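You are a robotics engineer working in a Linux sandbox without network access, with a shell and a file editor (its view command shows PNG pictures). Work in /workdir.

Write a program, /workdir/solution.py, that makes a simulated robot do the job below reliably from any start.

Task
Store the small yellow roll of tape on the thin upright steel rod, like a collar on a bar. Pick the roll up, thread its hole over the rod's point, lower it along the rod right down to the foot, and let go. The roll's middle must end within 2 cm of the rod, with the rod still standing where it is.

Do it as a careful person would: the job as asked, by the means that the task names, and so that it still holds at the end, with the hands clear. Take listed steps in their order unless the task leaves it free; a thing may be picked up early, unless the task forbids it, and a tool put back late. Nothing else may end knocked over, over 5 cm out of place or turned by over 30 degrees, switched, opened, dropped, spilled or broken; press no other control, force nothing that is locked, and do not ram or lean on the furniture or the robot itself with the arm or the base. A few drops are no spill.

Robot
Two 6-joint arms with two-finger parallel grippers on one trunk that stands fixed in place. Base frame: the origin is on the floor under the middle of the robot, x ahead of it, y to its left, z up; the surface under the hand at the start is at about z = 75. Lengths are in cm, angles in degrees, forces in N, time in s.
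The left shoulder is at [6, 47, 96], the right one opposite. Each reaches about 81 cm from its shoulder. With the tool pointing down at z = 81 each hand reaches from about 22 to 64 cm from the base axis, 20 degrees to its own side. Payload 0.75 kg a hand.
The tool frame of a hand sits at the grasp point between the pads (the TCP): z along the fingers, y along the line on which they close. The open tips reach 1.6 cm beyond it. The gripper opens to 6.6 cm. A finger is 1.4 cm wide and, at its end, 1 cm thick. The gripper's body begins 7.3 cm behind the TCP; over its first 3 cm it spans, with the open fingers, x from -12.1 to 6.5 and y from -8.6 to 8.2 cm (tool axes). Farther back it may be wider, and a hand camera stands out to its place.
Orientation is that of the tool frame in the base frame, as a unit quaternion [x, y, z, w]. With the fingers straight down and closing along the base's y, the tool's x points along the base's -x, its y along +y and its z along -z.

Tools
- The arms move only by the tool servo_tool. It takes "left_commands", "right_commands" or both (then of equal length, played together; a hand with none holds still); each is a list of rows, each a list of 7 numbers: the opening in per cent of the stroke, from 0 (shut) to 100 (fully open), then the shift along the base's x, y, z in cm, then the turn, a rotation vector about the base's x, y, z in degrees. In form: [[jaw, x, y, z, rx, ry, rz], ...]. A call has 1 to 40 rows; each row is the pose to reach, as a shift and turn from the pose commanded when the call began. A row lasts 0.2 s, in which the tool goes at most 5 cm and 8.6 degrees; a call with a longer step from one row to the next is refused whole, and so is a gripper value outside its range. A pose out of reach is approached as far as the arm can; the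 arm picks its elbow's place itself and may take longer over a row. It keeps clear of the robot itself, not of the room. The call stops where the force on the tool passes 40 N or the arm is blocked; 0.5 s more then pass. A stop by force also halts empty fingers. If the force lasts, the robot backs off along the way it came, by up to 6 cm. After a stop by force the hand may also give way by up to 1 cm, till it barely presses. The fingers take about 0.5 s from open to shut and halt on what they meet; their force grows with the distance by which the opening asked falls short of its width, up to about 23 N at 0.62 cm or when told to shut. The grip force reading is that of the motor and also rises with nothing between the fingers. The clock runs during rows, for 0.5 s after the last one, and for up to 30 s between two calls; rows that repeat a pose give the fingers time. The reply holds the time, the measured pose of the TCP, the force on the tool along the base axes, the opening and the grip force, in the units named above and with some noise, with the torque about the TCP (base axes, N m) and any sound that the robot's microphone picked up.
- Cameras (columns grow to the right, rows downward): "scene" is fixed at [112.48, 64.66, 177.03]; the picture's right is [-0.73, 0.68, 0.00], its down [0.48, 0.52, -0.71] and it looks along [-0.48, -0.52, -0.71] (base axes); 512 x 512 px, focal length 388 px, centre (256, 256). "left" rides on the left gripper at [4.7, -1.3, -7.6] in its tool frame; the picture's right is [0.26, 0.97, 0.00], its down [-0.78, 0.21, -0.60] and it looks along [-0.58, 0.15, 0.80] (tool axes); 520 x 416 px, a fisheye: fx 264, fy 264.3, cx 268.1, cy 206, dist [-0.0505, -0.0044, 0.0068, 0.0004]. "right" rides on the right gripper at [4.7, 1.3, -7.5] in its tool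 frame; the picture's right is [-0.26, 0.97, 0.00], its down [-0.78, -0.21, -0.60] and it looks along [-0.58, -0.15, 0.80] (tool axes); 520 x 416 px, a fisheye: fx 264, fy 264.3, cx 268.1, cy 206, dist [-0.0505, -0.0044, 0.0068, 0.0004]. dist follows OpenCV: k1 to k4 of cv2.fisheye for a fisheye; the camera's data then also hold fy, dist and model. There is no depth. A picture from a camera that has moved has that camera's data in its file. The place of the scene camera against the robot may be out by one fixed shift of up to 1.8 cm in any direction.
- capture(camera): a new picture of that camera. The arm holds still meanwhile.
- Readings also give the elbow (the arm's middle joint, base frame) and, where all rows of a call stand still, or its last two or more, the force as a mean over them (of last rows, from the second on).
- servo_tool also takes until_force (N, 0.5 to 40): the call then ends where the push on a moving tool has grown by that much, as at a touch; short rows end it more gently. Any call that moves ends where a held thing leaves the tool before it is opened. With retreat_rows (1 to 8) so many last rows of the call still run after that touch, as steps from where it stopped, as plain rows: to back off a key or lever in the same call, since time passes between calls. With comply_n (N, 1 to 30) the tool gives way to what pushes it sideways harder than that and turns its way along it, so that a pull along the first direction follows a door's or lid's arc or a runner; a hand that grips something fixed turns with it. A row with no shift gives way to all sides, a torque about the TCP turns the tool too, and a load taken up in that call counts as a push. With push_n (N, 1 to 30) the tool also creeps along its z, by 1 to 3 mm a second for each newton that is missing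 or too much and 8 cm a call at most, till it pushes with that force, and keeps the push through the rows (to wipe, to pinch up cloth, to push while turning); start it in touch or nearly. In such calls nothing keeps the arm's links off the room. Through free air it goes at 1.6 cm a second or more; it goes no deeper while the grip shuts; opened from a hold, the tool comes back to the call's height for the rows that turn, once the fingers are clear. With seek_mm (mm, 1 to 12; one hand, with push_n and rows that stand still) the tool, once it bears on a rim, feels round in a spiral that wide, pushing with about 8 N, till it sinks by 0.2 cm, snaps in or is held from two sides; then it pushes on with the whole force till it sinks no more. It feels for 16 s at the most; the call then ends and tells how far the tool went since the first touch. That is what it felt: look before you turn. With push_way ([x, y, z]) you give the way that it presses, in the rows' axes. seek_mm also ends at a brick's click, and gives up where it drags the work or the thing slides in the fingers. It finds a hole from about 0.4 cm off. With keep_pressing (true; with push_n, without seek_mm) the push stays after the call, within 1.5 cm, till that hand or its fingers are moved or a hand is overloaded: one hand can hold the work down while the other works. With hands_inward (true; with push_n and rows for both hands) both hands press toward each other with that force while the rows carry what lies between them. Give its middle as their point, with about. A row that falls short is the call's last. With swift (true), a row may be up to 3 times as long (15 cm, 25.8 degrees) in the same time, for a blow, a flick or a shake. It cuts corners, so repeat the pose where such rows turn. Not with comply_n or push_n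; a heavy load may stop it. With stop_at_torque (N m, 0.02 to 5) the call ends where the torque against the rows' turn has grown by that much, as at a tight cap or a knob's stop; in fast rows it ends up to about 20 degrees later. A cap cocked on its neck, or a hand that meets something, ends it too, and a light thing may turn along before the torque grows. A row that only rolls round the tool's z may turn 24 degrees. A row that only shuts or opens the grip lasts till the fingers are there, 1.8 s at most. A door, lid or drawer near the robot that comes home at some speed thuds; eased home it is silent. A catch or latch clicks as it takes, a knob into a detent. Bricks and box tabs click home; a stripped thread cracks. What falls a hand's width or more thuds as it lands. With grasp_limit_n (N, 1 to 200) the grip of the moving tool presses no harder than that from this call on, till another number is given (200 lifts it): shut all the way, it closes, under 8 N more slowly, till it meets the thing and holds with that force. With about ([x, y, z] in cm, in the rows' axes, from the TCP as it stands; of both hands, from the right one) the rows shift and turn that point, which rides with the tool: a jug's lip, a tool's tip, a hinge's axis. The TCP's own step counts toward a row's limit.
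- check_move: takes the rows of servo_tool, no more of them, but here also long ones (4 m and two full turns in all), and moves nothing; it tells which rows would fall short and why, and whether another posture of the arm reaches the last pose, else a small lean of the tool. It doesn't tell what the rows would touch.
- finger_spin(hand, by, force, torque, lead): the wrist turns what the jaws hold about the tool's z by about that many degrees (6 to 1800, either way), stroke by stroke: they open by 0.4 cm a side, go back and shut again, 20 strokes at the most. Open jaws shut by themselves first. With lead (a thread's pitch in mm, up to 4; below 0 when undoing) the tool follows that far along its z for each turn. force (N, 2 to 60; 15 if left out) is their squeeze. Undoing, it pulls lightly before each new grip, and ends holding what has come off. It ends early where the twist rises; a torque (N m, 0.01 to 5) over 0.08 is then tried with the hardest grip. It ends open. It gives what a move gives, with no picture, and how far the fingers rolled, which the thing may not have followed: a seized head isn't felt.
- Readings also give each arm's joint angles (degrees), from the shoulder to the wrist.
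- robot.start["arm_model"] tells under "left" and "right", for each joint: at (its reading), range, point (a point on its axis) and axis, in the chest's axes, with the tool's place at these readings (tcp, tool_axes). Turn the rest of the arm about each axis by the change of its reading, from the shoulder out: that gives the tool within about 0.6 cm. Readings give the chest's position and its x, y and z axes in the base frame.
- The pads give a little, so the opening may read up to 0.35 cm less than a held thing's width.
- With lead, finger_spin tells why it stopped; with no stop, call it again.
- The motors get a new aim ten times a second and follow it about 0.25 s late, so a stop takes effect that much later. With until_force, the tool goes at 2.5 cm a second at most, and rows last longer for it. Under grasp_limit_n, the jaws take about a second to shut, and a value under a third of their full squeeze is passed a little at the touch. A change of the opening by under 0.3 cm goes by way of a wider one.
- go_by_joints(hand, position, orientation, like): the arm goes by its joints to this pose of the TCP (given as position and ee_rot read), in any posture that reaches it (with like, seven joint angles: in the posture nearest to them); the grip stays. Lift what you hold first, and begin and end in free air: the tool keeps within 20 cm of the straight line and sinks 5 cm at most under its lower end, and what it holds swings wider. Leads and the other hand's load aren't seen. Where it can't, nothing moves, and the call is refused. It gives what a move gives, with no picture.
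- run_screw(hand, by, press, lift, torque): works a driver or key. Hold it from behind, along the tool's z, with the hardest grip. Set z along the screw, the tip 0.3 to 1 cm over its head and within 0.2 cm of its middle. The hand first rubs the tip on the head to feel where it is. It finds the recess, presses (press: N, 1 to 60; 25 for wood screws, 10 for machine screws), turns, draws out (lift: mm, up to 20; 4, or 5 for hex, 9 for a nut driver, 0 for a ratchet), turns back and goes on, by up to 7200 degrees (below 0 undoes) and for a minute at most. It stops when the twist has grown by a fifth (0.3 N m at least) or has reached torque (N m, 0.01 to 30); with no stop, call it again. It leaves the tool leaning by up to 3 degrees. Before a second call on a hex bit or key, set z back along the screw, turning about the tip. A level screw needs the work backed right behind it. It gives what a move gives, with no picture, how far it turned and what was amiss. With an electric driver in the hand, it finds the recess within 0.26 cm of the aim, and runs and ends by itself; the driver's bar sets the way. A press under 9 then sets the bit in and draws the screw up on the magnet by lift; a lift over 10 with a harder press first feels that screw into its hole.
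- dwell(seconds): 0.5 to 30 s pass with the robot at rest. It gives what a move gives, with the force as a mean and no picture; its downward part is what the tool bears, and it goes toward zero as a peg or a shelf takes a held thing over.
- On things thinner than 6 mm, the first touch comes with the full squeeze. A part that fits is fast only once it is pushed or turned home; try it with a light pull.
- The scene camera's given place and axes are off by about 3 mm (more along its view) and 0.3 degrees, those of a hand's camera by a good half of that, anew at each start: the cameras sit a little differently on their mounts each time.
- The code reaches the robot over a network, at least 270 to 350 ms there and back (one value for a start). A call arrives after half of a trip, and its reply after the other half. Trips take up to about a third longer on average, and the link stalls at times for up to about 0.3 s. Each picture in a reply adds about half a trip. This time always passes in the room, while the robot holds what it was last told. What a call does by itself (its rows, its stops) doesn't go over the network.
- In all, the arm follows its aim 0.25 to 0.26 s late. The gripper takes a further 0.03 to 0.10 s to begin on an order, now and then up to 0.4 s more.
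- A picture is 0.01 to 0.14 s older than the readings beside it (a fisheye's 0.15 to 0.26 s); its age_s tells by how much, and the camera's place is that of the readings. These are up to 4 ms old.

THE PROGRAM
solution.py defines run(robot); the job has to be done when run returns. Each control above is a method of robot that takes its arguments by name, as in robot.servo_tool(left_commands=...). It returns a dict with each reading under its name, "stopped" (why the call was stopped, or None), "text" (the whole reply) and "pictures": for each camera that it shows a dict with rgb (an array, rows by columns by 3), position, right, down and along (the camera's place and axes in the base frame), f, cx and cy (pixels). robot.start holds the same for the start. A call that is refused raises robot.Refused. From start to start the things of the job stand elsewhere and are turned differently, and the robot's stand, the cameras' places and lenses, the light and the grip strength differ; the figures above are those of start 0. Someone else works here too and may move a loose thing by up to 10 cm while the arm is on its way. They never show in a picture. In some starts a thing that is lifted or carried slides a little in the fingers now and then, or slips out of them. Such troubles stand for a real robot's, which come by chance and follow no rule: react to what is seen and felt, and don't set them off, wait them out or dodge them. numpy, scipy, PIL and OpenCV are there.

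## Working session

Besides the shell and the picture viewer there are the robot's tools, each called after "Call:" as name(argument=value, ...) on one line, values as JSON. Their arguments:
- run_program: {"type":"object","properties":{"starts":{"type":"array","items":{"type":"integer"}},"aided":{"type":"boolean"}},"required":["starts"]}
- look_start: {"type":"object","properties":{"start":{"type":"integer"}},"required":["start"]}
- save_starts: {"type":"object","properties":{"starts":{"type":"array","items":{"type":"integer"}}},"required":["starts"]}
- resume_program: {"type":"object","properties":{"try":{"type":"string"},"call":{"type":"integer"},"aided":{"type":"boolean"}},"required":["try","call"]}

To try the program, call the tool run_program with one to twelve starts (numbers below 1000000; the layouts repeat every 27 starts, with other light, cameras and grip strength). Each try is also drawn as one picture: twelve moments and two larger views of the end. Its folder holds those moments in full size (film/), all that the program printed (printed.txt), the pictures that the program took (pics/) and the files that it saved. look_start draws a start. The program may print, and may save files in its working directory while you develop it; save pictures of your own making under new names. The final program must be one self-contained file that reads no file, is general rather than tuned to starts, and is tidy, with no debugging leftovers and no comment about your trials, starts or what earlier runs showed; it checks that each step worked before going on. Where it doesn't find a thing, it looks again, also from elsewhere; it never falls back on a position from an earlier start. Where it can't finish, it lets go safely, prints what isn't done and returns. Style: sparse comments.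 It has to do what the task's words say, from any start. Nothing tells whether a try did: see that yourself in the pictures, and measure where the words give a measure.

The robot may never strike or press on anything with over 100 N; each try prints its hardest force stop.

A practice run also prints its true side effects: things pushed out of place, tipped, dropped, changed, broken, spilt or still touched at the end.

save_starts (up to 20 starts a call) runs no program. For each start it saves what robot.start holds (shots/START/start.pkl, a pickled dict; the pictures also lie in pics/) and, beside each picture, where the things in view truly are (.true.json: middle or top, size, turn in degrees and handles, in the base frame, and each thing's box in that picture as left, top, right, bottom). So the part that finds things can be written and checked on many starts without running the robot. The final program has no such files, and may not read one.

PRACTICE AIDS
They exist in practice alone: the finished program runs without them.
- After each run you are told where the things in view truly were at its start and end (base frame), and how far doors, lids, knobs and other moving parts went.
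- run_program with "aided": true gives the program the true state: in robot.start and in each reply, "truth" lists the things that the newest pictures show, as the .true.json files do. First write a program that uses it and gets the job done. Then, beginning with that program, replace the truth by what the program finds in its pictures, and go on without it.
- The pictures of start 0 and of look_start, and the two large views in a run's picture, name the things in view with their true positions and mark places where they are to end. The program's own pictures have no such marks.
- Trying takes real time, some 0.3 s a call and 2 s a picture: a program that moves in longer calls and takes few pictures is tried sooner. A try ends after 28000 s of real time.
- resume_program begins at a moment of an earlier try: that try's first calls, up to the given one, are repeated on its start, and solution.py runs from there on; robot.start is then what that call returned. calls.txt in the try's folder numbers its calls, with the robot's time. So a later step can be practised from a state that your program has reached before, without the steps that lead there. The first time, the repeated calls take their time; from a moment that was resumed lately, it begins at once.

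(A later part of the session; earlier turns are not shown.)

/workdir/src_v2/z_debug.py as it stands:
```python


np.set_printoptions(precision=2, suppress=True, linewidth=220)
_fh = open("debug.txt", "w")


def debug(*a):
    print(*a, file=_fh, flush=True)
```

```bash
cd /workdir && ls && cat build.sh && wc -l src/*.py && cat src/a_see.py
```

```text
build.sh
debug.txt
dev.py
mont.py
pics
runs
shots
sol_v1.py
sol_v2.py
solution.py
src
src_v1
src_v2
start0
summ.py
t1.py
t10.py
t11.py
t12.py
t2.py
t3.py
t4.py
t5.py
t6.py
t7.py
t8.py
t9.py
tmp_arm.py
cat src/a_see.py src/b_arm.py src/c_job.py src/z_debug.py > solution.py
  358 src/a_see.py
  195 src/b_arm.py
  430 src/c_job.py
    8 src/z_debug.py
  991 total
"""Put the yellow roll of tape over the upright rod and lower it to the rod's foot.

The rod is taller than the fingers are long, so the roll is gripped across its
diameter with the hand leaning back: the rod then passes in front of the hand's
body. Every picture is registered to the grid of holes in the table top, which
takes out the error of the arm's readings. Lengths in cm, angles in degrees.
"""
import itertools
from collections import namedtuple

import cv2
import numpy as np
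from scipy import ndimage
from scipy.optimize import least_squares
from scipy.spatial.transform import Rotation

UP = np.array([0.0, 0.0, 1.0])
TABLE = 75.0
GRID_STEP, GRID_HOLE_R = 10.0, 1.4
ROLL_R, ROLL_HOLE_R, ROLL_H = 3.1, 1.65, 1.9
ROD_R, ROD_H, FOOT_R, FOOT_H = 0.3, 13.7, 2.0, 0.8
BLUE_R, BLUE_H = 5.6, 2.5


def unit(v):
    return v / (np.linalg.norm(v, axis=-1, keepdims=True) + 1e-12)


def turn(rotvec):
    return Rotation.from_rotvec(rotvec, degrees=True).as_matrix()


def angle_between(a, b):
    return np.degrees(np.arccos(np.clip(np.dot(unit(a), unit(b)), -1, 1)))


def lattice(*axes):
    return np.stack(np.meshgrid(*axes, indexing="ij"), -1).reshape(-1, len(axes))


def span(half, step):
    n = round(half / step)
    return np.arange(-n, n + 1) * step


def at_height(xy, z):
    xy = np.asarray(xy, float)[..., :2]
    return np.concatenate([xy, np.full(xy.shape[:-1] + (1,), z)], -1)


def sample(image, uv):
    flat = np.nan_to_num(uv.reshape(-1, 2)).clip(-1e4, 1e4).astype(np.float32)
    padded = np.pad(flat, ((0, -len(flat) % 512), (0, 0))).reshape(-1, 512, 2)
    out = cv2.remap(image, padded, None, cv2.INTER_LINEAR, borderMode=cv2.BORDER_REPLICATE)
    return out.reshape((-1,) + image.shape[2:])[:len(flat)].reshape(uv.shape[:-1] + image.shape[2:])


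class View:
    """A picture with its lens and pose; the columns of R are the camera's axes."""

    def __init__(self, picture):
        self.rgb = np.asarray(picture["rgb"], np.float32)[..., :3]
        self.C = np.array(picture["position"], float)
        axes = np.array([picture["right"], picture["down"], picture["along"]], float).T
        self.R = Rotation.from_matrix(axes).as_matrix()
        self.f = np.array([picture["f"], picture.get("fy", picture["f"])], float)
        self.centre = np.array([picture["cx"], picture["cy"]], float)
        self.dist = picture["dist"] if picture.get("model") == "fisheye" else None
        lit = (self.rgb.max(2) > 6) | (self.dist is None)
        lit = ndimage.binary_erosion(ndimage.binary_fill_holes(lit), iterations=3)
        self.lit = lit.astype(np.float32)

    def stretch(self, theta):
        k, t = self.dist, theta ** 2
        return 1 + t * (k[0] + t * (k[1] + t * (k[2] + t * k[3])))

    def project(self, points):
        p = (points - self.C) @ self.R
        if self.dist is None:
            return self.centre + self.f * p[..., :2] / np.maximum(p[..., 2:], 1e-3)
        r = np.hypot(p[..., 0], p[..., 1]) + 1e-9
        theta = np.minimum(np.arctan2(r, p[..., 2]), 1.6)
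        return self.centre + self.f * p[..., :2] * (theta * self.stretch(theta) / r)[..., None]

    def rays(self, uv):
        xy = (np.asarray(uv, float) - self.centre) / self.f
        r = np.linalg.norm(xy, axis=-1, keepdims=True) + 1e-9
        theta = np.arctan(r) if self.dist is None else r
        for _ in range(0 if self.dist is None else 6):
            theta = r / self.stretch(theta)
        return np.concatenate([xy / r * np.sin(theta), np.cos(theta)], -1) @ self.R.T

    def meet(self, rays, z):
        return self.C + rays * ((z - self.C[2]) / np.minimum(rays[..., 2:], -1e-3))

    def shows(self, uv):
        return sample(self.lit, uv) > 0.99

    def from_above(self, z, step):
        """The plane at height z as a map: its points, their colours, and which are in view."""
        xs, ys = np.arange(10, 105, step), np.arange(-68, 68, step)
        points = at_height(lattice(xs, ys), z).reshape(len(xs), len(ys), 3)
        uv = self.project(points)
        return points, sample(self.rgb, uv), self.shows(uv)


# ---------------------------------------------------------------- the table's grid of holes

def ring_response(image, radius):
    """How well the edges round each pixel follow a circle of this radius, from -1 to 1."""
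    image = cv2.GaussianBlur(image, (0, 0), 0.7)
    g0, g1 = cv2.Sobel(image, cv2.CV_32F, 0, 1), cv2.Sobel(image, cv2.CV_32F, 1, 0)
    j00, j11, j01 = (g0 * g0).sum(2), (g1 * g1).sum(2), (g0 * g1).sum(2)
    weight = 1 / (j00 + j11 + 40 ** 2)
    k = int(radius + 4)
    a0, a1 = np.mgrid[-k:k + 1, -k:k + 1]
    ring = np.exp(-(np.hypot(a0, a1) - radius) ** 2 / 1.3)
    ring, twice = ring / ring.sum(), 2 * np.arctan2(a1, a0)
    return (cv2.filter2D((j00 - j11) * weight, -1, ring * np.cos(twice))
            + cv2.filter2D(2 * j01 * weight, -1, ring * np.sin(twice)))


def find_holes(view, step=0.2):
    points, image, seen = view.from_above(TABLE, step)
    score = ring_response(image, GRID_HOLE_R / step)
    peaks = (score == ndimage.maximum_filter(score, 25)) & (score > 0.33) & seen
    i, j = np.nonzero(peaks[1:-1, 1:-1])
    i, j = i + 1, j + 1
    holes = points[i, j]
    for axis, (di, dj) in enumerate(((1, 0), (0, 1))):
        before, after = score[i - di, j - dj], score[i + di, j + dj]
        holes[:, axis] += step * (before - after) / (2 * (before + after - 2 * score[i, j]) - 1e-9)
    return holes


class Grid:
    """The holes of the table top, used as a map to correct camera poses."""

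    def __init__(self, holes):
        middle = np.median(holes[:, :2], 0)
        best = -1
        for angle, scale in lattice(span(45, 0.25), 1 + span(0.04, 0.005)):
            axes = turn(angle * UP)[:2, :2]
            waves = np.exp(2j * np.pi * scale * (holes[:, :2] - middle) @ axes / GRID_STEP).sum(0)
            if np.abs(waves).sum() > best:
                best, self.axes = np.abs(waves).sum(), axes
                self.origin = middle + axes @ np.angle(waves) * GRID_STEP / (2 * np.pi)

    def cells(self, points):
        return (points[..., :2] - self.origin) @ self.axes / GRID_STEP

    def nearest(self, points):
        return at_height(self.origin + np.round(self.cells(points)) @ self.axes.T * GRID_STEP, TABLE)

    def register(self, view, doubt_deg, doubt_cm):
        """Corrects the view's pose; leaves it and returns False if the holes don't confirm one."""
        R0, C0 = view.R, view.C
        matched = 0
        for round_ in range(2 if doubt_deg < 5 else 3):
            holes = find_holes(view)
            if len(holes) < 8:
                matched = 0
                break
            rays = unit(holes - view.C)
            if round_ == 0:
                rays = self.align(view, rays, doubt_deg)
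            for tolerance in (0.8, 0.35, 0.15):
                rays, errors = self.refine(view, rays, tolerance, C0, doubt_cm)
            matched = (errors < 0.4).sum()
        tilt = np.degrees(Rotation.from_matrix(view.R @ R0.T).magnitude())
        good = (matched >= max(9, 0.35 * len(holes)) and tilt < 1.6 * doubt_deg
                and np.linalg.norm(view.C - C0) < 2 * doubt_cm)
        if not good:
            view.R, view.C = R0, C0
        return bool(good)

    def align(self, view, rays, doubt_deg):
        steps = np.linspace(-doubt_deg, doubt_deg, 15)
        turns = turn(lattice(steps, steps, steps))
        cells = self.cells(view.meet(np.einsum("nij,mj->nmi", turns, rays), TABLE))
        waves = (np.exp(2j * np.pi * cells) * np.abs(rays[:, 2:])).sum(1)
        best = np.abs(waves).sum(1).argmax()
        view.R = turns[best] @ view.R
        view.C = view.C - at_height(self.axes @ np.angle(waves[best]) * GRID_STEP / (2 * np.pi), 0)
        return rays @ turns[best].T

    def refine(self, view, rays, tolerance, C0, doubt_cm):
        targets = self.nearest(view.meet(rays, TABLE))

        def residuals(x):
            off = np.degrees(rays @ turn(x[:3]).T - unit(targets - view.C - x[3:]))
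            return np.r_[off.ravel(), 0.05 * (view.C + x[3:] - C0) / doubt_cm]

        fit = least_squares(residuals, np.zeros(6), loss="cauchy", f_scale=tolerance, max_nfev=25)
        view.R, view.C = turn(fit.x[:3]) @ view.R, view.C + fit.x[3:]
        return rays @ turn(fit.x[:3]).T, np.linalg.norm(fit.fun[:-3].reshape(-1, 3), axis=1)


# ---------------------------------------------------------------- the rod and the blue roll

def rod_score(view, places, levels=12):
    """Evidence for a dark upright line of the rod's size at each place, up to 1."""
    grey = np.log(cv2.GaussianBlur(view.rgb.mean(2), (0, 0), 0.5) + 8)
    heights = np.r_[np.linspace(FOOT_H + 0.9, ROD_H - 0.7, levels), -1.5, ROD_H + 0.7, ROD_H + 1.7]
    weights = np.r_[np.full(levels, 1 / levels), -0.06, -0.06, -0.06]
    base = at_height(places, TABLE)
    side = unit(np.cross(UP, base - view.C))
    total = np.zeros(len(places))
    for height, weight in zip(heights, weights):
        middle = view.project(base + height * UP)
        across = view.project(base + height * UP + ROD_R * side) - middle
        radius = np.linalg.norm(across, axis=1, keepdims=True) + 1e-9
        inner, outer = across * np.maximum(1 - 1.5 / radius, 0), across * (1 + 1.5 / radius)
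        contrast = np.minimum(*[sample(grey, middle + s * outer) - sample(grey, middle + s * inner)
                                for s in (-1, 1)])
        total += weight * np.tanh(contrast / 0.15).clip(-0.3 if weight > 0 else 0) * view.shows(middle)
    return total


def locate_rod(views, near, reach, step):
    """The place within reach of near that best explains the views, and its score in each."""
    places = near[:2] + lattice(span(reach, step), span(reach, step))
    best = places[sum(rod_score(v, places) for v in views).argmax()]
    places = best + lattice(span(3 * step, step / 5), span(3 * step, step / 5))
    total = sum(rod_score(v, places, 30) for v in views)
    place = np.average(places, 0, np.exp((total - total.max()) / 0.03))
    return place, np.array([rod_score(v, place[None], 30)[0] for v in views])


def find_blue_roll(view, step=0.4):
    points, image, seen = view.from_above(TABLE + BLUE_H, step)
    blue = (image[..., 2] - image[..., :2].mean(2)) / (image[..., 2] + 25) * seen
    r = np.hypot(*np.mgrid[-20:21, -20:21]) * step
    ring, core, around = (r > 4.3) & (r < 5.3), (r > 2.8) & (r < 3.8), (r > 6.2) & (r < 8)
    mean = [cv2.filter2D(blue, -1, m / m.sum()) for m in (ring, core, around)]
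    score = np.minimum(mean[0] - mean[1], 2 * (mean[0] - mean[2]))
    best = np.unravel_index(score.argmax(), score.shape)
    return points[best][:2], score[best]


# ---------------------------------------------------------------- the yellow roll

Roll = namedtuple("Roll", "centre axis quality")


def half_height(cos_tilt):
    """How far a tilted roll's middle is above its lowest edge."""
    return ROLL_H / 2 * np.abs(cos_tilt) + ROLL_R * np.sqrt(np.maximum(1 - cos_tilt ** 2, 0))


def yellow_patch(view):
    """Pixel at the middle of the yellow patch whose size best suits the roll on the table."""
    r, g, b = np.moveaxis(cv2.GaussianBlur(view.rgb, (0, 0), 0.6), 2, 0)
    low = np.minimum(r, g)
    strong = (low - b > 0.36 * low) & (low - b > 28) & (g > 0.72 * r)
    pale = (low > 200) & (low - b > 18)
    labels, count = ndimage.label(cv2.dilate((strong | pale).astype(np.uint8), np.ones((3, 3), np.uint8)))
    best, best_score = None, 0.15
    for k in np.nonzero(np.bincount(labels[strong], minlength=count + 1) > 25)[0]:
        pixels = np.argwhere((labels == k) & (strong | pale))[:, ::-1].astype(np.float32)
        hull = cv2.moments(cv2.convexHull(pixels))
        if hull["m00"] < 20:
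            continue
        middle = np.array([hull["m10"], hull["m01"]]) / hull["m00"]
        ray = view.rays(middle)
        place = view.meet(ray, TABLE + ROLL_H / 2)
        area = np.pi * ROLL_R ** 2 * -ray[2] + 2 * ROLL_R * ROLL_H * np.hypot(ray[0], ray[1])
        ratio = len(pixels) / max(area * (view.f[0] / np.linalg.norm(place - view.C)) ** 2, 1e-6)
        score = min(ratio, 1 / ratio ** 2)
        if 10 < place[0] < 105 and abs(place[1]) < 68 and score > best_score:
            best, best_score = middle, score
    return best


class RollFitter:
    """Fits the edges of a roll to one picture."""

    WALL, RIM, FACE = 0, 1, 2
    KIND = np.repeat([WALL, WALL, RIM, FACE, FACE], [24, 8, 24, 20, 20])

    def __init__(self, view):
        self.view = view
        r, g, b = np.moveaxis(cv2.GaussianBlur(view.rgb, (0, 0), 0.7), 2, 0)
        self.features = np.dstack([(np.minimum(r, g) - b) / 30, g / 60, (r + g - 1.2 * b) / 80])

    def outline(self, centres, axes):
        """Pixels on the roll's edges, unit steps across them toward the dimmer side, and visibility."""
        eye = self.view.C - centres
        axes = axes * np.where((eye * axes).sum(1, keepdims=True) < 0, -1, 1)
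        above = (eye * axes).sum(1, keepdims=True)
        level = eye - above * axes
        e1 = unit(level)
        e2 = np.cross(axes, e1)
        half = np.arccos(np.minimum(ROLL_R / (np.linalg.norm(level, axis=1, keepdims=True) + 1e-9), 1))
        near, sides = half * np.linspace(-0.95, 0.95, 24), half * np.repeat([-1, 1], 4)
        far = np.pi + (np.pi - half) * np.linspace(-0.95, 0.95, 20)
        hole = 0 * half + np.linspace(0, 2 * np.pi, 20, endpoint=False)
        t = np.hstack([near, sides, near, far, hole])[..., None]
        radius = np.repeat([ROLL_R, ROLL_HOLE_R], [76, 20])[:, None]
        height = ROLL_H * np.r_[np.full(24, -0.5), np.tile([-0.3, -0.1, 0.1, 0.3], 2), np.full(64, 0.5)]
        e1, e2, axes = e1[:, None], e2[:, None], axes[:, None]
        points = centres[:, None] + radius * (np.cos(t) * e1 + np.sin(t) * e2) + height[:, None] * axes
        along = np.cos(t) * e2 - np.sin(t) * e1
        along[:, 24:28], along[:, 28:32], along[:, 76:] = -axes, axes, -along[:, 76:]
        uv = self.view.project(points)
        tangent = unit(self.view.project(points + 0.01 * along) - uv)
        visible = self.view.shows(uv) & ((self.KIND != self.FACE) | (above > ROLL_H / 2 + 0.4))
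        return uv, np.stack([-tangent[..., 1], tangent[..., 0]], -1), visible

    def contrast(self, uv, normal, width):
        step = sample(self.features, uv - width * normal) - sample(self.features, uv + width * normal)
        return step[..., np.arange(len(self.KIND)), self.KIND]

    def best_of(self, centres, axes, width):
        uv, normal, visible = self.outline(centres, np.broadcast_to(axes, centres.shape))
        return (np.tanh(self.contrast(uv, normal, width)).clip(0) * visible).sum(1).argmax()

    def refine(self, pose_of, x):
        """pose_of(x) gives a centre and an axis; x is tuned to the edges found near its outline."""
        def outline(x):
            return [a[0] for a in self.outline(*[p[None] for p in pose_of(x)])]

        for reach in (5, 3, 2, 2):
            uv, normal, visible = outline(x)
            shifts = span(reach, 0.2)
            profile = self.contrast(uv + shifts[:, None, None] * normal, normal, 1.2)
            peak = profile.argmax(0)
            found = visible & (profile.max(0) > 0.25) & (peak > 0) & (peak < len(shifts) - 1)
            if found.sum() < 15:
                return Roll(*pose_of(x), 0.0)
            edges = uv + shifts[peak, None] * normal
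            fit = least_squares(lambda y: ((outline(y)[0] - edges) * normal).sum(1)[found], x,
                                loss="cauchy", f_scale=0.8, max_nfev=15)
            x = fit.x
        return Roll(*pose_of(x), (np.abs(fit.fun) < 1.5).sum() / max(visible.sum(), 70))

    def near(self, centre, axis):
        """The roll with this axis, close to this centre."""
        centres = centre + at_height(lattice(span(1.5, 0.1), span(1.5, 0.1)), 0)
        return self.refine(lambda x: (x, axis), centres[self.best_of(centres, axis, 2.5)])

    def tilted(self, pixel):
        """The roll in any attitude with its lowest edge on the table, seen round this pixel."""
        axes = Rotation.from_euler("yz", lattice(np.arange(10, 91, 10), np.arange(0, 360, 15)), degrees=True).apply(UP)
        rays = self.view.rays(pixel + lattice(span(6, 3), span(6, 3)))
        centres = self.view.meet(rays, TABLE + half_height(axes[:, 2])[:, None, None]).reshape(-1, 3)
        axes = np.repeat(axes, len(rays), 0)
        best = self.best_of(centres, axes, 3)
        return self.refine(lambda x: (x[:3], turn(x[3:]) @ axes[best]), np.r_[centres[best], 0, 0, 0])

    def held(self, tcp, R, centre, lean):
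        """The roll between the pads, near a centre and a lean that are given in the tool's axes."""
        def pose_of(x):
            axis = np.stack([-np.sin(np.radians(x[..., 3])), 0 * x[..., 3], -np.cos(np.radians(x[..., 3]))], -1)
            return tcp + x[..., :3] @ R.T, axis @ R.T

        tries = np.r_[centre, lean] + lattice(span(1.2, 0.15), [0], span(1.2, 0.15), span(20, 4))
        return self.refine(pose_of, tries[self.best_of(*pose_of(tries), 3)])
```

```bash
cd /workdir && cat src/b_arm.py src/z_debug.py
```

```text
# ---------------------------------------------------------------- the arms

# yaw is the hand's heading about the vertical, lean its angle from straight down.
Pose = namedtuple("Pose", "tcp yaw lean")

LEAN = 52.0
GRIP = np.array([0.3, 0.0, 0.95])
TRAVEL_Z = 98.0
LINK, HAND = 30.3, 20.0
FINGER_TIP_Z, FINGER_CORNER_X, PAD_HALF_WIDTH = 1.6, 0.85, 0.7
TRUNK_X, TRUNK_Z = 18.0, 83.5

# The open hand as boxes in the tool's axes: x from, x to, half width in y, z from, z to.
HAND_BOXES = np.array([
    [-1.0, 0.9, 4.6, 0.0, 1.6], [-1.5, 1.2, 5.8, -2.0, 0.0], [-2.0, 1.6, 7.2, -4.0, -2.0],
    [-3.0, 2.5, 8.4, -7.3, -4.0], [-5.0, 6.5, 8.6, -10.5, -7.3], [-12.1, 0.0, 3.5, -13.5, -7.3],
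    [-6.0, 4.0, 3.5, -23.0, -10.5]])


class Retry(Exception):
    """A step didn't work out; the job goes on from a fresh look."""


class Stuck(Exception):
    """The job can't be finished."""


def tool_axes(yaw, lean):
    return Rotation.from_euler("ZY", [yaw, 180 - lean], degrees=True).as_matrix()


def heading(R):
    return unit(np.cross(R[:, 1], UP))


def pose_at(centre, grip, yaw, lean=LEAN, back=0.0, up=0.0):
    """The pose that brings the hand's point grip to centre, or stands back and up from there."""
    R = tool_axes(yaw, lean)
    return Pose(centre - R @ grip - back * heading(R) + up * UP, yaw, lean)


class Arm:
    """One arm; tcp and R are where its tool truly is, by the readings and the last picture."""

    def __init__(self, robot, side, grid):
        self.robot, self.side, self.grid = robot, side, grid
        start = robot.start
        self.shoulder = np.add(start["chest position"], start["arm_model"][side]["point"][1])
        self.twist, self.offset, self.registered = np.eye(3), np.zeros(3), False
        self.jaw = 100.0
        self.read(start)
        view = View(start["pictures"][side])
        self.mount_R, self.mount_at = self.R.T @ view.R, self.R.T @ (view.C - self.tcp)
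        self.mount_fix, self.tip_samples = np.zeros(3), []

    def read(self, reply):
        self.tcp = np.array(reply[self.side + "_position"]) + self.offset
        self.R = Rotation.from_quat(reply[self.side + "_ee_rot"]).as_matrix() @ self.twist
        self.width = reply[self.side + "_gripper_width"]

    def bearing(self, point):
        return np.degrees(np.arctan2(point[1] - self.shoulder[1], point[0] - self.shoulder[0]))

    def pose(self):
        ahead, bearing = heading(self.R), self.bearing(self.tcp)
        swing = (np.degrees(np.arctan2(ahead[1], ahead[0])) - bearing + 180) % 360 - 180
        return Pose(self.tcp, bearing + swing, np.degrees(np.arctan2(self.R[:, 2] @ ahead, -self.R[2, 2])))

    def play(self, path):
        """Runs through (tcp, R) pairs. Reckoned from the measured pose, the arm's lag cancels out."""
        tcp, R = self.tcp, self.R
        path = path + path[-1:]
        for first in range(0, len(path), 40):
            part = path[first:first + 40]
            rows = [[self.jaw, *(p - tcp), *Rotation.from_matrix(r @ R.T).as_rotvec(degrees=True)] for p, r in part]
            try:
                reply = self.robot.servo_tool(**{self.side + "_commands": np.array(rows).tolist()})
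            except self.robot.Refused as reason:
                raise Retry(f"the {self.side} arm refused a move: {reason}")
            self.read(reply)
            tcp, R = part[-1]
            debug(f"  move {self.side} t={reply['t']} to={tcp} miss={self.tcp - tcp} turn={Rotation.from_matrix(R.T @ self.R).as_rotvec(degrees=True)} w={self.width} F={reply[self.side + '_ft_force']} q={np.round(reply[self.side + '_joint angles'])}")
            if reply["stopped"]:
                raise Retry(f"the {self.side} arm was stopped: {reply['stopped']}")
            if "out of reach" in reply["text"] or np.linalg.norm(self.tcp - tcp) > 6:
                debug(reply["text"])
                raise Retry(f"the {self.side} arm fell short of its goal")

    def move(self, *goals, speed=4.0):
        last, path = self.pose(), []
        rest = Rotation.from_matrix(tool_axes(last.yaw, last.lean).T @ self.R).as_rotvec(degrees=True)
        for goal in goals:
            angle = np.hypot(goal.yaw - last.yaw, goal.lean - last.lean) + np.linalg.norm(rest)
            count = int(max(np.linalg.norm(goal.tcp - last.tcp) / speed, angle / (1.6 * max(speed, 2)))) + 1
            for k in np.arange(1, count + 1) / count:
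                tcp, yaw, lean = [a + k * (b - a) for a, b in zip(last, goal)]
                path.append((tcp, tool_axes(yaw, lean) @ turn((1 - k) * rest)))
            last, rest = goal, np.zeros(3)
        self.play(path)

    def shift(self, step, speed=1.0):
        count = int(np.linalg.norm(step) / speed) + 1
        self.play([(self.tcp + step * k / count, self.R) for k in range(1, count + 1)])

    def set_jaw(self, opening):
        self.jaw = opening
        self.play([(self.tcp, self.R)] * 4)

    def holds(self):
        return self.jaw == 0 and abs(self.width - 2 * ROLL_R + 0.15) < 0.5

    def above(self, pose, z=TRAVEL_Z):
        """The travelling pose over this one: steep enough to see the table and keep the wrist bent down."""
        lean = np.interp(np.linalg.norm((pose.tcp - self.shoulder)[:2]), [58, 70], [35, LEAN])
        return Pose(at_height(pose.tcp, z), pose.yaw, min(float(lean), pose.lean))

    def travel(self, goal):
        if self.tcp[2] < TRAVEL_Z - 2.5:
            self.shift((TRAVEL_Z + 1 - self.tcp[2]) * UP, 2.5)
        here = self.pose()
        steeper = self.above(here, max(here.tcp[2], TRAVEL_Z))
        self.move(*[steeper] * bool(here.lean > steeper.lean + 5), goal, speed=3.0 if self.jaw == 0 else 4.0)

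    def lookout(self, x, y):
        point = np.array([x, y * np.sign(self.shoulder[1]), 104.0])
        if np.linalg.norm(self.tcp - point) > 3:
            self.travel(self.above(Pose(point, self.bearing(point), LEAN), point[2]))

    def park(self):
        self.lookout(28, 40)

    def look(self, picture=None):
        """A picture with its pose corrected; the arm's own corrections are renewed from it."""
        view = View(picture or self.robot.capture(camera=self.side)["pictures"][self.side])
        read_R = view.R @ self.mount_R.T
        read_tcp = view.C - read_R @ self.mount_at
        if self.width > 6.5 and read_tcp[2] > TABLE + 7:
            self.calibrate_fingers(view, read_tcp, read_R)
        mount = self.mount_at + self.mount_fix
        view.R = read_R @ self.twist @ self.mount_R
        view.C = read_tcp + self.offset + read_R @ self.twist @ mount
        view.registered = view.C[2] > TABLE + 5 and (
            self.registered and self.grid.register(view, 3, 0.8)
            or view.C[2] > TABLE + 9 and self.grid.register(view, 9, 2.5))
        self.R = view.R @ self.mount_R.T
        self.tcp = view.C - self.R @ mount
        self.twist, self.offset = read_R.T @ self.R, self.tcp - read_tcp
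        self.registered |= view.registered
        debug(f"  look {self.side} reg={view.registered} twist={Rotation.from_matrix(self.twist).as_rotvec(degrees=True)} offset={self.offset} fix={self.mount_fix} tcp={self.tcp}")
        return view

    def calibrate_fingers(self, view, tcp, R):
        """Corrects the camera's place on the hand from where the open fingertips show."""
        shifts = span(0.6, 0.01)

        def edge(points, outward):
            line = points + shifts[:, None, None] * np.array(outward)
            colours = sample(view.rgb, view.project(tcp + line @ R.T))
            slope = np.linalg.norm(ndimage.gaussian_filter1d(colours, 4, axis=0, order=1), axis=2)
            return shifts[np.sqrt(slope).mean(1).argmax()]

        half, out = self.width / 2, np.linspace(0.3, 0.9, 9)
        ends = [edge(lattice(np.linspace(-0.15, 0.45, 9), [s * half], [FINGER_TIP_Z]), [0, 1, 0]) for s in (-1, 1)]
        sides = [edge(np.c_[FINGER_CORNER_X - 0.22 * out, s * (half + out), np.full(9, FINGER_TIP_Z)], [1, 0, 0])
                 for s in (-1, 1)]
        middle = np.array([FINGER_CORNER_X, 0, FINGER_TIP_Z])
        seen = middle + [np.mean(sides), np.mean(ends), 0] - self.mount_at
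        scale = self.width / (self.width + ends[1] - ends[0])
        self.tip_samples.append(middle - scale * seen - self.mount_at)
        self.mount_fix = np.median(self.tip_samples, 0).clip(-0.4, 0.4)

    def clearance(self, pose, obstacles):
        """Room left round the hand and forearm, and before the joints' limits (5 degrees count as 1 cm)."""
        R = tool_axes(pose.yaw, pose.lean)
        wrist = pose.tcp - HAND * R[:, 2]
        reach = wrist - self.shoulder
        length, outward = np.linalg.norm(reach), unit(at_height(reach, 0))
        if not 17 < length < 59:
            return -np.inf
        rise = np.arccos(length / 2 / LINK) + np.arcsin(reach[2] / length)
        elbow = self.shoulder + LINK * (np.cos(rise) * outward + np.sin(rise) * UP)
        forearm, across = unit(wrist - elbow), np.cross(UP, outward)
        bent = np.array([np.cross(across, forearm), across, forearm]) @ R
        twist, bend, roll = np.degrees([np.arctan2(bent[1, 2], bent[0, 2]), np.arccos(bent[2, 2]),
                                        np.arctan2(bent[2, 1], -bent[2, 0])])
        joints = min(length - 17, 58.5 - length, min(bend - 10, 106 - bend, 170 - max(abs(twist), abs(roll))) / 5)
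        x0, x1, y, z0, z1 = HAND_BOXES.T
        low, high = np.stack([x0, -y, z0], 1), np.stack([x1, y, z1], 1)
        local = ((obstacles - pose.tcp) @ R)[:, None]
        outside = np.maximum(low - local, local - high)
        hand = np.linalg.norm(outside.clip(0), axis=2) + outside.max(2).clip(None, 0)
        forearm = np.linalg.norm(obstacles[:, None] - np.linspace(wrist, elbow, 12), axis=2) - 3.5
        return min(hand.min(), forearm.min(), joints)


np.set_printoptions(precision=2, suppress=True, linewidth=220)
_fh = open("debug.txt", "w")


def debug(*a):
    print(*a, file=_fh, flush=True)
```

```bash
cd /workdir && cat src/c_job.py
```

```text
# ---------------------------------------------------------------- the job

Plan = namedtuple("Plan", "arm yaw lean merit")

# Stations on the way to the roll, as (back, up) from the grip. The later ones lie on one
# line, so that no joint turns back and friction keeps the arm's lag the same.
APPROACH = [(7.0, 8.0), (4.6, 3.0), (2.4, 1.4), (1.0, 0.55), (0.0, 0.0)]
# Headings measured from the line shoulder-roll. Leaning along that line itself, the wrist
# would pass through its straight position, where the arm can't follow.
SWINGS = [s * a for a in range(6, 161, 7) for s in (-1, 1)]
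# Steeper grips serve to fetch the roll out of a tight place; it is then gripped anew.
STEEP_LEANS = (32.0, 10.0)
MIN_ROOM, AMPLE_ROOM, REGRIP_COST = 0.7, 2.2, 0.8
TRIES = 12


class Job:
    def __init__(self, robot):
        self.robot = robot
        self.grid = self.map_table()
        self.arms = [Arm(robot, side, self.grid) for side in ("left", "right")]
        self.roll = self.close_look = self.rod = self.blue = None
        self.grip, self.lean, self.hold_seen = GRIP, LEAN, False
        self.tried = []
        for arm in self.arms:
            arm.look(robot.start["pictures"][arm.side])
        # The scene camera's place is less sure than the arms': move the map to agree with them.
        known = [arm for arm in self.arms if arm.registered]
        shift = -at_height(np.mean([a.offset for a in known], 0), 0) if known else np.zeros(3)
        self.grid.origin = self.grid.origin + shift[:2]
        self.scene_pose = (self.scene_pose[0], self.scene_pose[1] + shift)
        for arm in known:
            arm.offset, arm.tcp = arm.offset + shift, arm.tcp + shift

    def map_table(self):
        picture = self.robot.start["pictures"]["scene"]
        for _ in range(3):
            view = View(picture)
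            holes = find_holes(view)
            if len(holes) >= 9:
                grid = Grid(holes)
                if grid.register(view, 1.5, 2.5):
                    self.scene_pose = (view.R, view.C)
                    return grid
            picture = self.robot.capture(camera="scene")["pictures"]["scene"]
        raise Stuck("the table top isn't recognised")

    def scene(self):
        view = View(self.robot.capture(camera="scene")["pictures"]["scene"])
        view.R, view.C = self.scene_pose
        return view

    # ------------------------------------------------------------ looking

    def survey(self):
        """Finds both rolls and the rod, from more places if the first pictures don't do."""
        for arm in self.arms:
            arm.park()
        views = [self.scene()] + [v for v in [arm.look() for arm in self.arms] if v.registered]
        lookouts = [(arm, x, y) for x, y in ((24, 22), (40, 18), (45, 40), (16, 20)) for arm in self.arms]
        while not self.read_table(views):
            if not lookouts:
                raise Stuck("the rod isn't to be seen" if self.rod is None else "the yellow roll isn't to be seen")
            arm, x, y = lookouts.pop(0)
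            arm.lookout(x, y)
            views += [v for v in [arm.look()] if v.registered]
            arm.park()
            views[0] = self.scene()

    def read_table(self, views):
        xs, ys = np.arange(15, 85, 0.3), np.arange(-60, 60, 0.3)
        places = lattice(xs, ys)
        total = sum(ndimage.maximum_filter(rod_score(v, places).reshape(len(xs), -1), 3) for v in views)
        rod, scores = locate_rod(views, places[total.argmax()], 1.0, 0.1)
        self.rod = rod if (scores > 0.3).sum() >= 2 and scores.clip(0).sum() > 1.1 else None
        self.blue = None
        self.update_blue(views)
        spot = next((c for c in map(self.spot_roll, views) if c is not None), None)
        self.roll = None if spot is None else Roll(spot, UP, 0.0)
        if spot is not None and self.close_look and np.linalg.norm((self.close_look.centre - spot)[:2]) < 3.5:
            self.roll = self.close_look
        debug("survey rod", self.rod, scores, "roll", self.roll, "blue", self.blue)
        return self.rod is not None and (self.roll is not None or any(arm.holds() for arm in self.arms))

    def update_blue(self, views):
        place, score = max(map(find_blue_roll, views), key=lambda found: found[1])
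        if score > (0.1 if self.blue is None else 0.13):
            self.blue = place

    @staticmethod
    def spot_roll(view):
        pixel = yellow_patch(view)
        return None if pixel is None else view.meet(view.rays(pixel), TABLE + ROLL_H / 2)

    def measure_roll(self, view, expected):
        fitter = RollFitter(view)
        roll = fitter.near(expected.centre, expected.axis)
        pixel = yellow_patch(view) if roll.quality < 0.75 else None
        if pixel is not None:
            flat, tilted = fitter.near(view.meet(view.rays(pixel), TABLE + ROLL_H / 2), UP), fitter.tilted(pixel)
            roll = max(roll, flat, key=lambda r: r.quality)
            if tilted.quality > roll.quality + 0.1 and abs(tilted.axis[2]) < 0.99:
                roll = tilted
        debug("  roll", roll.centre, roll.axis, round(roll.quality, 2))
        self.close_look = roll if roll.quality > 0.45 and roll.axis[2] < 1 else None
        if roll.quality <= 0.45:
            raise Retry("the roll isn't lying where it was")
        return roll

    def measure_hold(self, arm):
        """Renews where the held roll is in the hand, and the lean of the hand that makes it level."""
        view = arm.look()
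        if not arm.holds():
            raise Retry("the roll slipped out")
        roll = RollFitter(view).held(arm.tcp, arm.R, self.grip, self.lean)
        self.hold_seen = roll.quality > 0.35
        if self.hold_seen:
            self.note_hold(arm, roll)
        debug("  hold", self.grip, round(self.lean, 1), round(roll.quality, 2), "contact", self.contact())
        return view

    def note_hold(self, arm, roll):
        axis = arm.R.T @ roll.axis
        self.grip = arm.R.T @ (roll.centre - arm.tcp)
        self.lean = (np.degrees(np.arctan2(axis[0], axis[2])) + 63) % 180 - 63

    def contact(self):
        """How much of the held roll's height lies on the pads."""
        axis = np.array([np.sin(np.radians(self.lean)), 0, np.cos(np.radians(self.lean))])
        x, _, z = (self.grip + span(ROLL_H / 2, 0.05)[:, None] * axis).T
        return ROLL_H * np.mean((np.abs(x) < PAD_HALF_WIDTH) & (z < FINGER_TIP_Z))

    def check_hold(self, arm):
        view = self.measure_hold(arm)
        if not self.hold_seen or abs(self.lean - LEAN) > 14 or self.contact() < 0.55 or self.grip[2] < 0:
            raise Retry("the roll sits badly in the fingers")
        return view

    # ------------------------------------------------------------ planning

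    def obstacles(self, with_rod):
        circle = turn(np.arange(0, 360, 10)[:, None] * UP)[:, :2, 0]
        points = [lattice([TRUNK_X - 6, TRUNK_X - 3, TRUNK_X], np.arange(-60, 61, 1.5), [TRUNK_Z - 4, TRUNK_Z])]
        if self.blue is not None:
            points += [at_height(self.blue + r * circle, TABLE + h)
                       for r, h in ((BLUE_R, BLUE_H), (BLUE_R, 1.0), (BLUE_R - 1.8, BLUE_H))]
        if with_rod:
            points += [at_height(self.rod + r * circle[::3], TABLE + h)
                       for r, h in [(FOOT_R, FOOT_H)] + [(ROD_R, h) for h in np.linspace(1, ROD_H, 11)]]
        return np.vstack(points)

    def room(self, arm, centre, yaw, lean, obstacles):
        """The least clearance of the hand on its way to and from a roll at centre."""
        stations = [(0, 0)] + APPROACH[:3] + [(0, 4), (0, 9), (0, 15), (0, 22), (7, 14)]
        poses = [pose_at(centre, GRIP, yaw, lean, *station) for station in stations]
        room = np.inf
        for pose in poses + [arm.above(poses[0]), arm.above(poses[1])]:
            room = min(room, arm.clearance(pose, obstacles))
            if room < 0:
                break
        return room

    def plan(self, arm, centre, leans=(LEAN,), axis=UP, with_rod=True):
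        """The best way for this arm's hand to stand at a roll; ways that were tried count for less."""
        best, obstacles = Plan(arm, 0.0, LEAN, -np.inf), self.obstacles(with_rod)
        stretch = max(np.linalg.norm((centre - arm.shoulder)[:2]) - 62, 0)
        for lean, swing in itertools.product(leans, SWINGS):
            yaw = arm.bearing(centre) + swing
            skew = abs(axis @ tool_axes(yaw, lean)[:, 1])
            tried = sum(p.arm is arm and p.lean == lean and abs(p.yaw - yaw) < 12 and np.linalg.norm(c - centre) < 1.5
                        for p, c in self.tried)
            cost = 0.008 * abs(swing) + 0.02 * stretch + 3 * skew + 0.6 * tried
            if skew < 0.25 and AMPLE_ROOM - cost > best.merit:
                room = min(self.room(arm, centre, yaw, lean, obstacles), AMPLE_ROOM)
                if room >= MIN_ROOM and room - cost > best.merit:
                    best = Plan(arm, yaw, lean, room - cost)
        return best

    def foot(self):
        return at_height(self.rod, TABLE + FOOT_H + ROLL_H / 2)

    def free_spot(self, giver, lean, taker):
        """A clear place on the table where one hand can put the roll down and one take it up."""
        spots = at_height(lattice(np.arange(32, 57, 3.0), np.arange(-30, 31, 3.0)), TABLE + ROLL_H / 2)
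        things = [(self.rod, FOOT_R)] + [(self.blue, BLUE_R)] * (self.blue is not None)

        def promise(spot):
            clear = min(np.linalg.norm(spot[:2] - place) - radius for place, radius in things)
            awkward = max(abs(np.linalg.norm((spot - arm.shoulder)[:2]) - 50) for arm in (giver, taker))
            return min(clear, spot[0] - TRUNK_X - 8, 12) - 0.2 * awkward - 0.05 * np.linalg.norm(spot - giver.tcp)

        best, best_merit = None, -np.inf
        for spot in sorted(spots, key=promise, reverse=True)[:60]:
            way = self.plan(giver, spot, (lean,))
            merit = min(way.merit, self.plan(taker, spot).merit) if way.merit > best_merit else -np.inf
            if merit > best_merit:
                best, best_merit = (spot, way), merit
            if merit > 1.2:
                break
        if best is None:
            raise Stuck("there is no free place to put the roll down")
        return best

    def check_way(self, plan, centre, with_rod=True):
        if self.room(plan.arm, centre, plan.yaw, plan.lean, self.obstacles(with_rod)) < MIN_ROOM - 0.5:
            raise Retry("something stands in the hand's way")

    # ------------------------------------------------------------ steps

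    def pick(self, plan):
        arm, roll, R = plan.arm, self.roll, tool_axes(plan.yaw, plan.lean)
        self.tried.append((plan, roll.centre))

        def station(number):
            return pose_at(roll.centre, GRIP, plan.yaw, plan.lean, *APPROACH[number])

        arm.travel(arm.above(station(0)))
        arm.look()
        scene = self.scene()
        self.update_blue([scene])
        seen = self.spot_roll(scene)
        if seen is not None and np.linalg.norm((seen - roll.centre)[:2]) > 4:
            raise Retry("the roll has been moved")
        self.check_way(plan, roll.centre)
        arm.move(station(0), speed=3.0)
        at = 0
        for _ in range(len(APPROACH) + 5):
            expected, roll = roll, self.measure_roll(arm.look(), roll)
            if np.linalg.norm(roll.centre - expected.centre) > (2.5 if at == 0 else 1.2):
                raise Retry("the roll has been moved")
            if abs(roll.axis @ R[:, 1]) > 0.33:
                raise Retry("the roll lies askew")
            self.check_way(plan, at_height(roll.centre, TABLE + half_height(roll.axis[2])))
            miss = arm.tcp + (arm.R - R) @ GRIP - station(at).tcp
            ahead, aside, above = miss @ heading(arm.R), miss @ arm.R[:, 1], miss[2]
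            debug(f"station {at} miss {ahead:.2f} {aside:.2f} {above:.2f}")
            if at == len(APPROACH) - 1:
                if -0.3 < ahead < 0.55 and above < 0.3:
                    break
            elif at < 2 or abs(aside) < 0.35:
                at += 1
            if at < 3:
                arm.move(station(at), speed=1.0)
            else:
                arm.shift(station(at).tcp - (arm.R - R) @ GRIP - arm.tcp)
        else:
            raise Retry("the fingers don't get round the roll")
        self.note_hold(arm, roll)
        self.close_look = None
        arm.set_jaw(0)
        if not arm.holds():
            raise Retry("the fingers missed the roll")
        arm.shift(5.5 * UP)
        self.measure_hold(arm)
        if self.contact() < 0.9 and roll.axis[2] == 1:
            self.lower(plan, roll.centre, [TABLE + ROLL_H / 2])
            self.let_go(arm)
            raise Retry("the roll slid in the fingers")
        self.tried.pop()

    def carrying(self, plan, place, height):
        return pose_at(at_height(place, height), self.grip, plan.yaw, plan.lean)

    def lower(self, plan, place, heights):
        """Lowers the held roll over place through these heights of its middle; it rests at the last."""
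        arm = plan.arm

        def gap():
            return (arm.tcp + arm.R @ self.grip)[2] - heights[-1]

        for height in heights:
            arm.move(self.carrying(plan, place, height), speed=1.0)
            self.measure_hold(arm)
            debug("lower", height, arm.tcp + arm.R @ self.grip - at_height(place, height))
        for _ in range(3):
            before = gap()
            if before < 0.12:
                break
            arm.shift(-min(before + 0.1, 1.0) * UP, 0.5)
            if gap() > 0.7 * before:
                break
        if gap() > 1.2:
            raise Retry("the roll doesn't come down")

    def let_go(self, arm):
        arm.set_jaw(100)
        if arm.width < 2 * ROLL_R + 0.15:
            arm.set_jaw(100)
        back = -heading(arm.R)
        arm.shift(4.5 * UP + 1.0 * back, 0.8)
        arm.shift(6 * UP + 6 * back, 2.0)

    def put_down(self, arm, taker):
        spot, plan = self.free_spot(arm, float(np.clip(self.lean, 5, LEAN + 2)), taker)
        debug("put down at", spot, plan.yaw - arm.bearing(spot), plan.lean)
        arm.travel(arm.above(self.carrying(plan, spot, spot[2])))
        self.measure_hold(arm)
        self.update_blue([self.scene()])
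        self.check_way(plan, spot)
        arm.move(self.carrying(plan, spot, TABLE + 9), speed=2.0)
        self.measure_hold(arm)
        rest = TABLE + half_height(np.cos(np.radians(self.lean - plan.lean)))
        self.lower(plan, spot, [rest + 2, rest])
        self.let_go(arm)

    def sight_rod(self, plan):
        """Places the rod from two pictures taken to its left and right."""
        arm, views = plan.arm, []
        stand = pose_at(self.foot(), self.grip, plan.yaw, back=8)
        across = tool_axes(plan.yaw, LEAN)[:, 1]
        for tcp in sorted(stand.tcp + np.outer([-5, 5], across), key=lambda p: np.linalg.norm(p - arm.tcp)):
            arm.travel(arm.above(stand._replace(tcp=tcp)))
            views.append(self.check_hold(arm))
        rod, scores = locate_rod(views, self.rod, 3.0, 0.1)
        debug("rod", rod, scores)
        if scores.min() < 0.25 or not all(v.registered for v in views):
            self.survey()
            raise Retry("the rod isn't where it was")
        self.rod = rod
        return views

    def level_for_rod(self, plan):
        """The plan with the lean that holds the roll about level and keeps the rod's point off the hand."""
        least = np.degrees(np.arccos((self.grip[2] + 6.7) / (ROD_H - FOOT_H - ROLL_H / 2)))
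        return plan._replace(lean=float(np.clip(max(self.lean, least), 49, 56)))

    def thread(self, plan):
        arm = plan.arm
        self.tried.append((plan, self.foot()))
        views = self.sight_rod(plan)
        self.update_blue([self.scene()])
        self.check_way(plan, self.foot(), with_rod=False)
        top, rest = TABLE + ROD_H + ROLL_H / 2, self.foot()[2]
        arm.move(self.carrying(plan, self.rod, top + 6), speed=2.0)
        for gap in (3.0, 1.2, 0.8, 0.8, 0.8):
            plan = self.level_for_rod(plan)
            arm.move(self.carrying(plan, self.rod, top + gap), speed=1.0)
            self.rod, scores = locate_rod(views + [self.check_hold(arm)], self.rod, 0.6, 0.05)
            miss = arm.tcp + arm.R @ self.grip - at_height(self.rod, top + gap)
            debug("hover", gap, miss, self.rod, scores)
            if scores[-1] < 0.1:
                raise Retry("the rod isn't under the roll")
            if gap < 2 and np.linalg.norm(miss[:2]) < 0.4:
                break
        else:
            raise Retry("the roll doesn't come over the rod's point")
        self.lower(plan, self.rod, [top - 2.5, rest + 6, rest + 2, rest])
        self.let_go(arm)

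    def on_foot(self, arm):
        """Whether the hand's camera shows the rod standing, and the roll round it and down at its foot."""
        view = arm.look()
        rod, (score,) = locate_rod([view], self.rod, 0.6, 0.1)
        roll = self.measure_roll(view, Roll(self.foot(), UP, 0.0))
        debug("end", roll, rod, score)
        return (score > 0.25 and np.linalg.norm(roll.centre[:2] - rod) < 1.8
                and abs(roll.axis[2]) > 0.85 and roll.centre[2] < self.foot()[2] + 1.0)

    def attempt(self):
        self.survey()
        threads = [self.plan(arm, self.foot(), with_rod=False) for arm in self.arms]
        thread = max(threads, key=lambda p: p.merit)
        if thread.merit == -np.inf:
            raise Stuck("the rod is out of reach")
        if np.linalg.norm(self.roll.centre[:2] - self.rod) < ROLL_R:
            arm, stand = thread.arm, pose_at(self.foot(), GRIP, thread.yaw, LEAN, 8, 10)
            arm.travel(arm.above(stand))
            arm.look()
            arm.move(stand, speed=3.0)
            if self.on_foot(arm):
                return True
            self.roll = self.close_look or self.roll

        def direct(pick, thread):
            return pick.arm is thread.arm and pick.lean == LEAN and abs(self.roll.axis[2]) > 0.97

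        picks = [self.plan(arm, self.roll.centre, leans, self.roll.axis)
                 for arm in self.arms for leans in ((LEAN,), STEEP_LEANS)]
        debug("plans", [(round(p.yaw - p.arm.bearing(c)), p.lean, round(float(p.merit), 2)) for p, c in zip(picks + threads, [self.roll.centre] * 4 + [self.rod] * 2)])
        pick, thread = max(itertools.product(picks, threads),
                           key=lambda pair: pair[0].merit + pair[1].merit + REGRIP_COST * direct(*pair))
        if pick.merit == -np.inf:
            raise Stuck("the roll is out of reach")
        self.pick(pick)
        if not direct(pick, thread):
            self.put_down(pick.arm, thread.arm)
            return False
        self.thread(thread)
        return self.on_foot(thread.arm)

    def free_hands(self):
        for arm in self.arms:
            if arm.holds():
                self.put_down(arm, arm)
            elif arm.jaw == 0:
                arm.set_jaw(100)
            if arm.tcp[2] < TABLE + 5:
                arm.shift(5 * UP - 2 * heading(arm.R))

    def work(self):
        for _ in range(TRIES):
            try:
                self.free_hands()
                if self.attempt():
                    return
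            except Retry as reason:
                print("trying again:", reason)
                debug("RETRY", reason)
        raise Stuck("too many tries")

    def withdraw(self):
        for step in [self.free_hands] + [arm.park for arm in self.arms]:
            try:
                step()
            except (Retry, Stuck) as reason:
                print("trouble in taking the hands clear:", reason)


def run(robot):
    job = None
    try:
        job = Job(robot)
        job.work()
        print("done: the roll lies round the rod, on its foot")
    except Stuck as reason:
        print("not done, the roll isn't on the rod:", reason)
    if job:
        job.withdraw()
```

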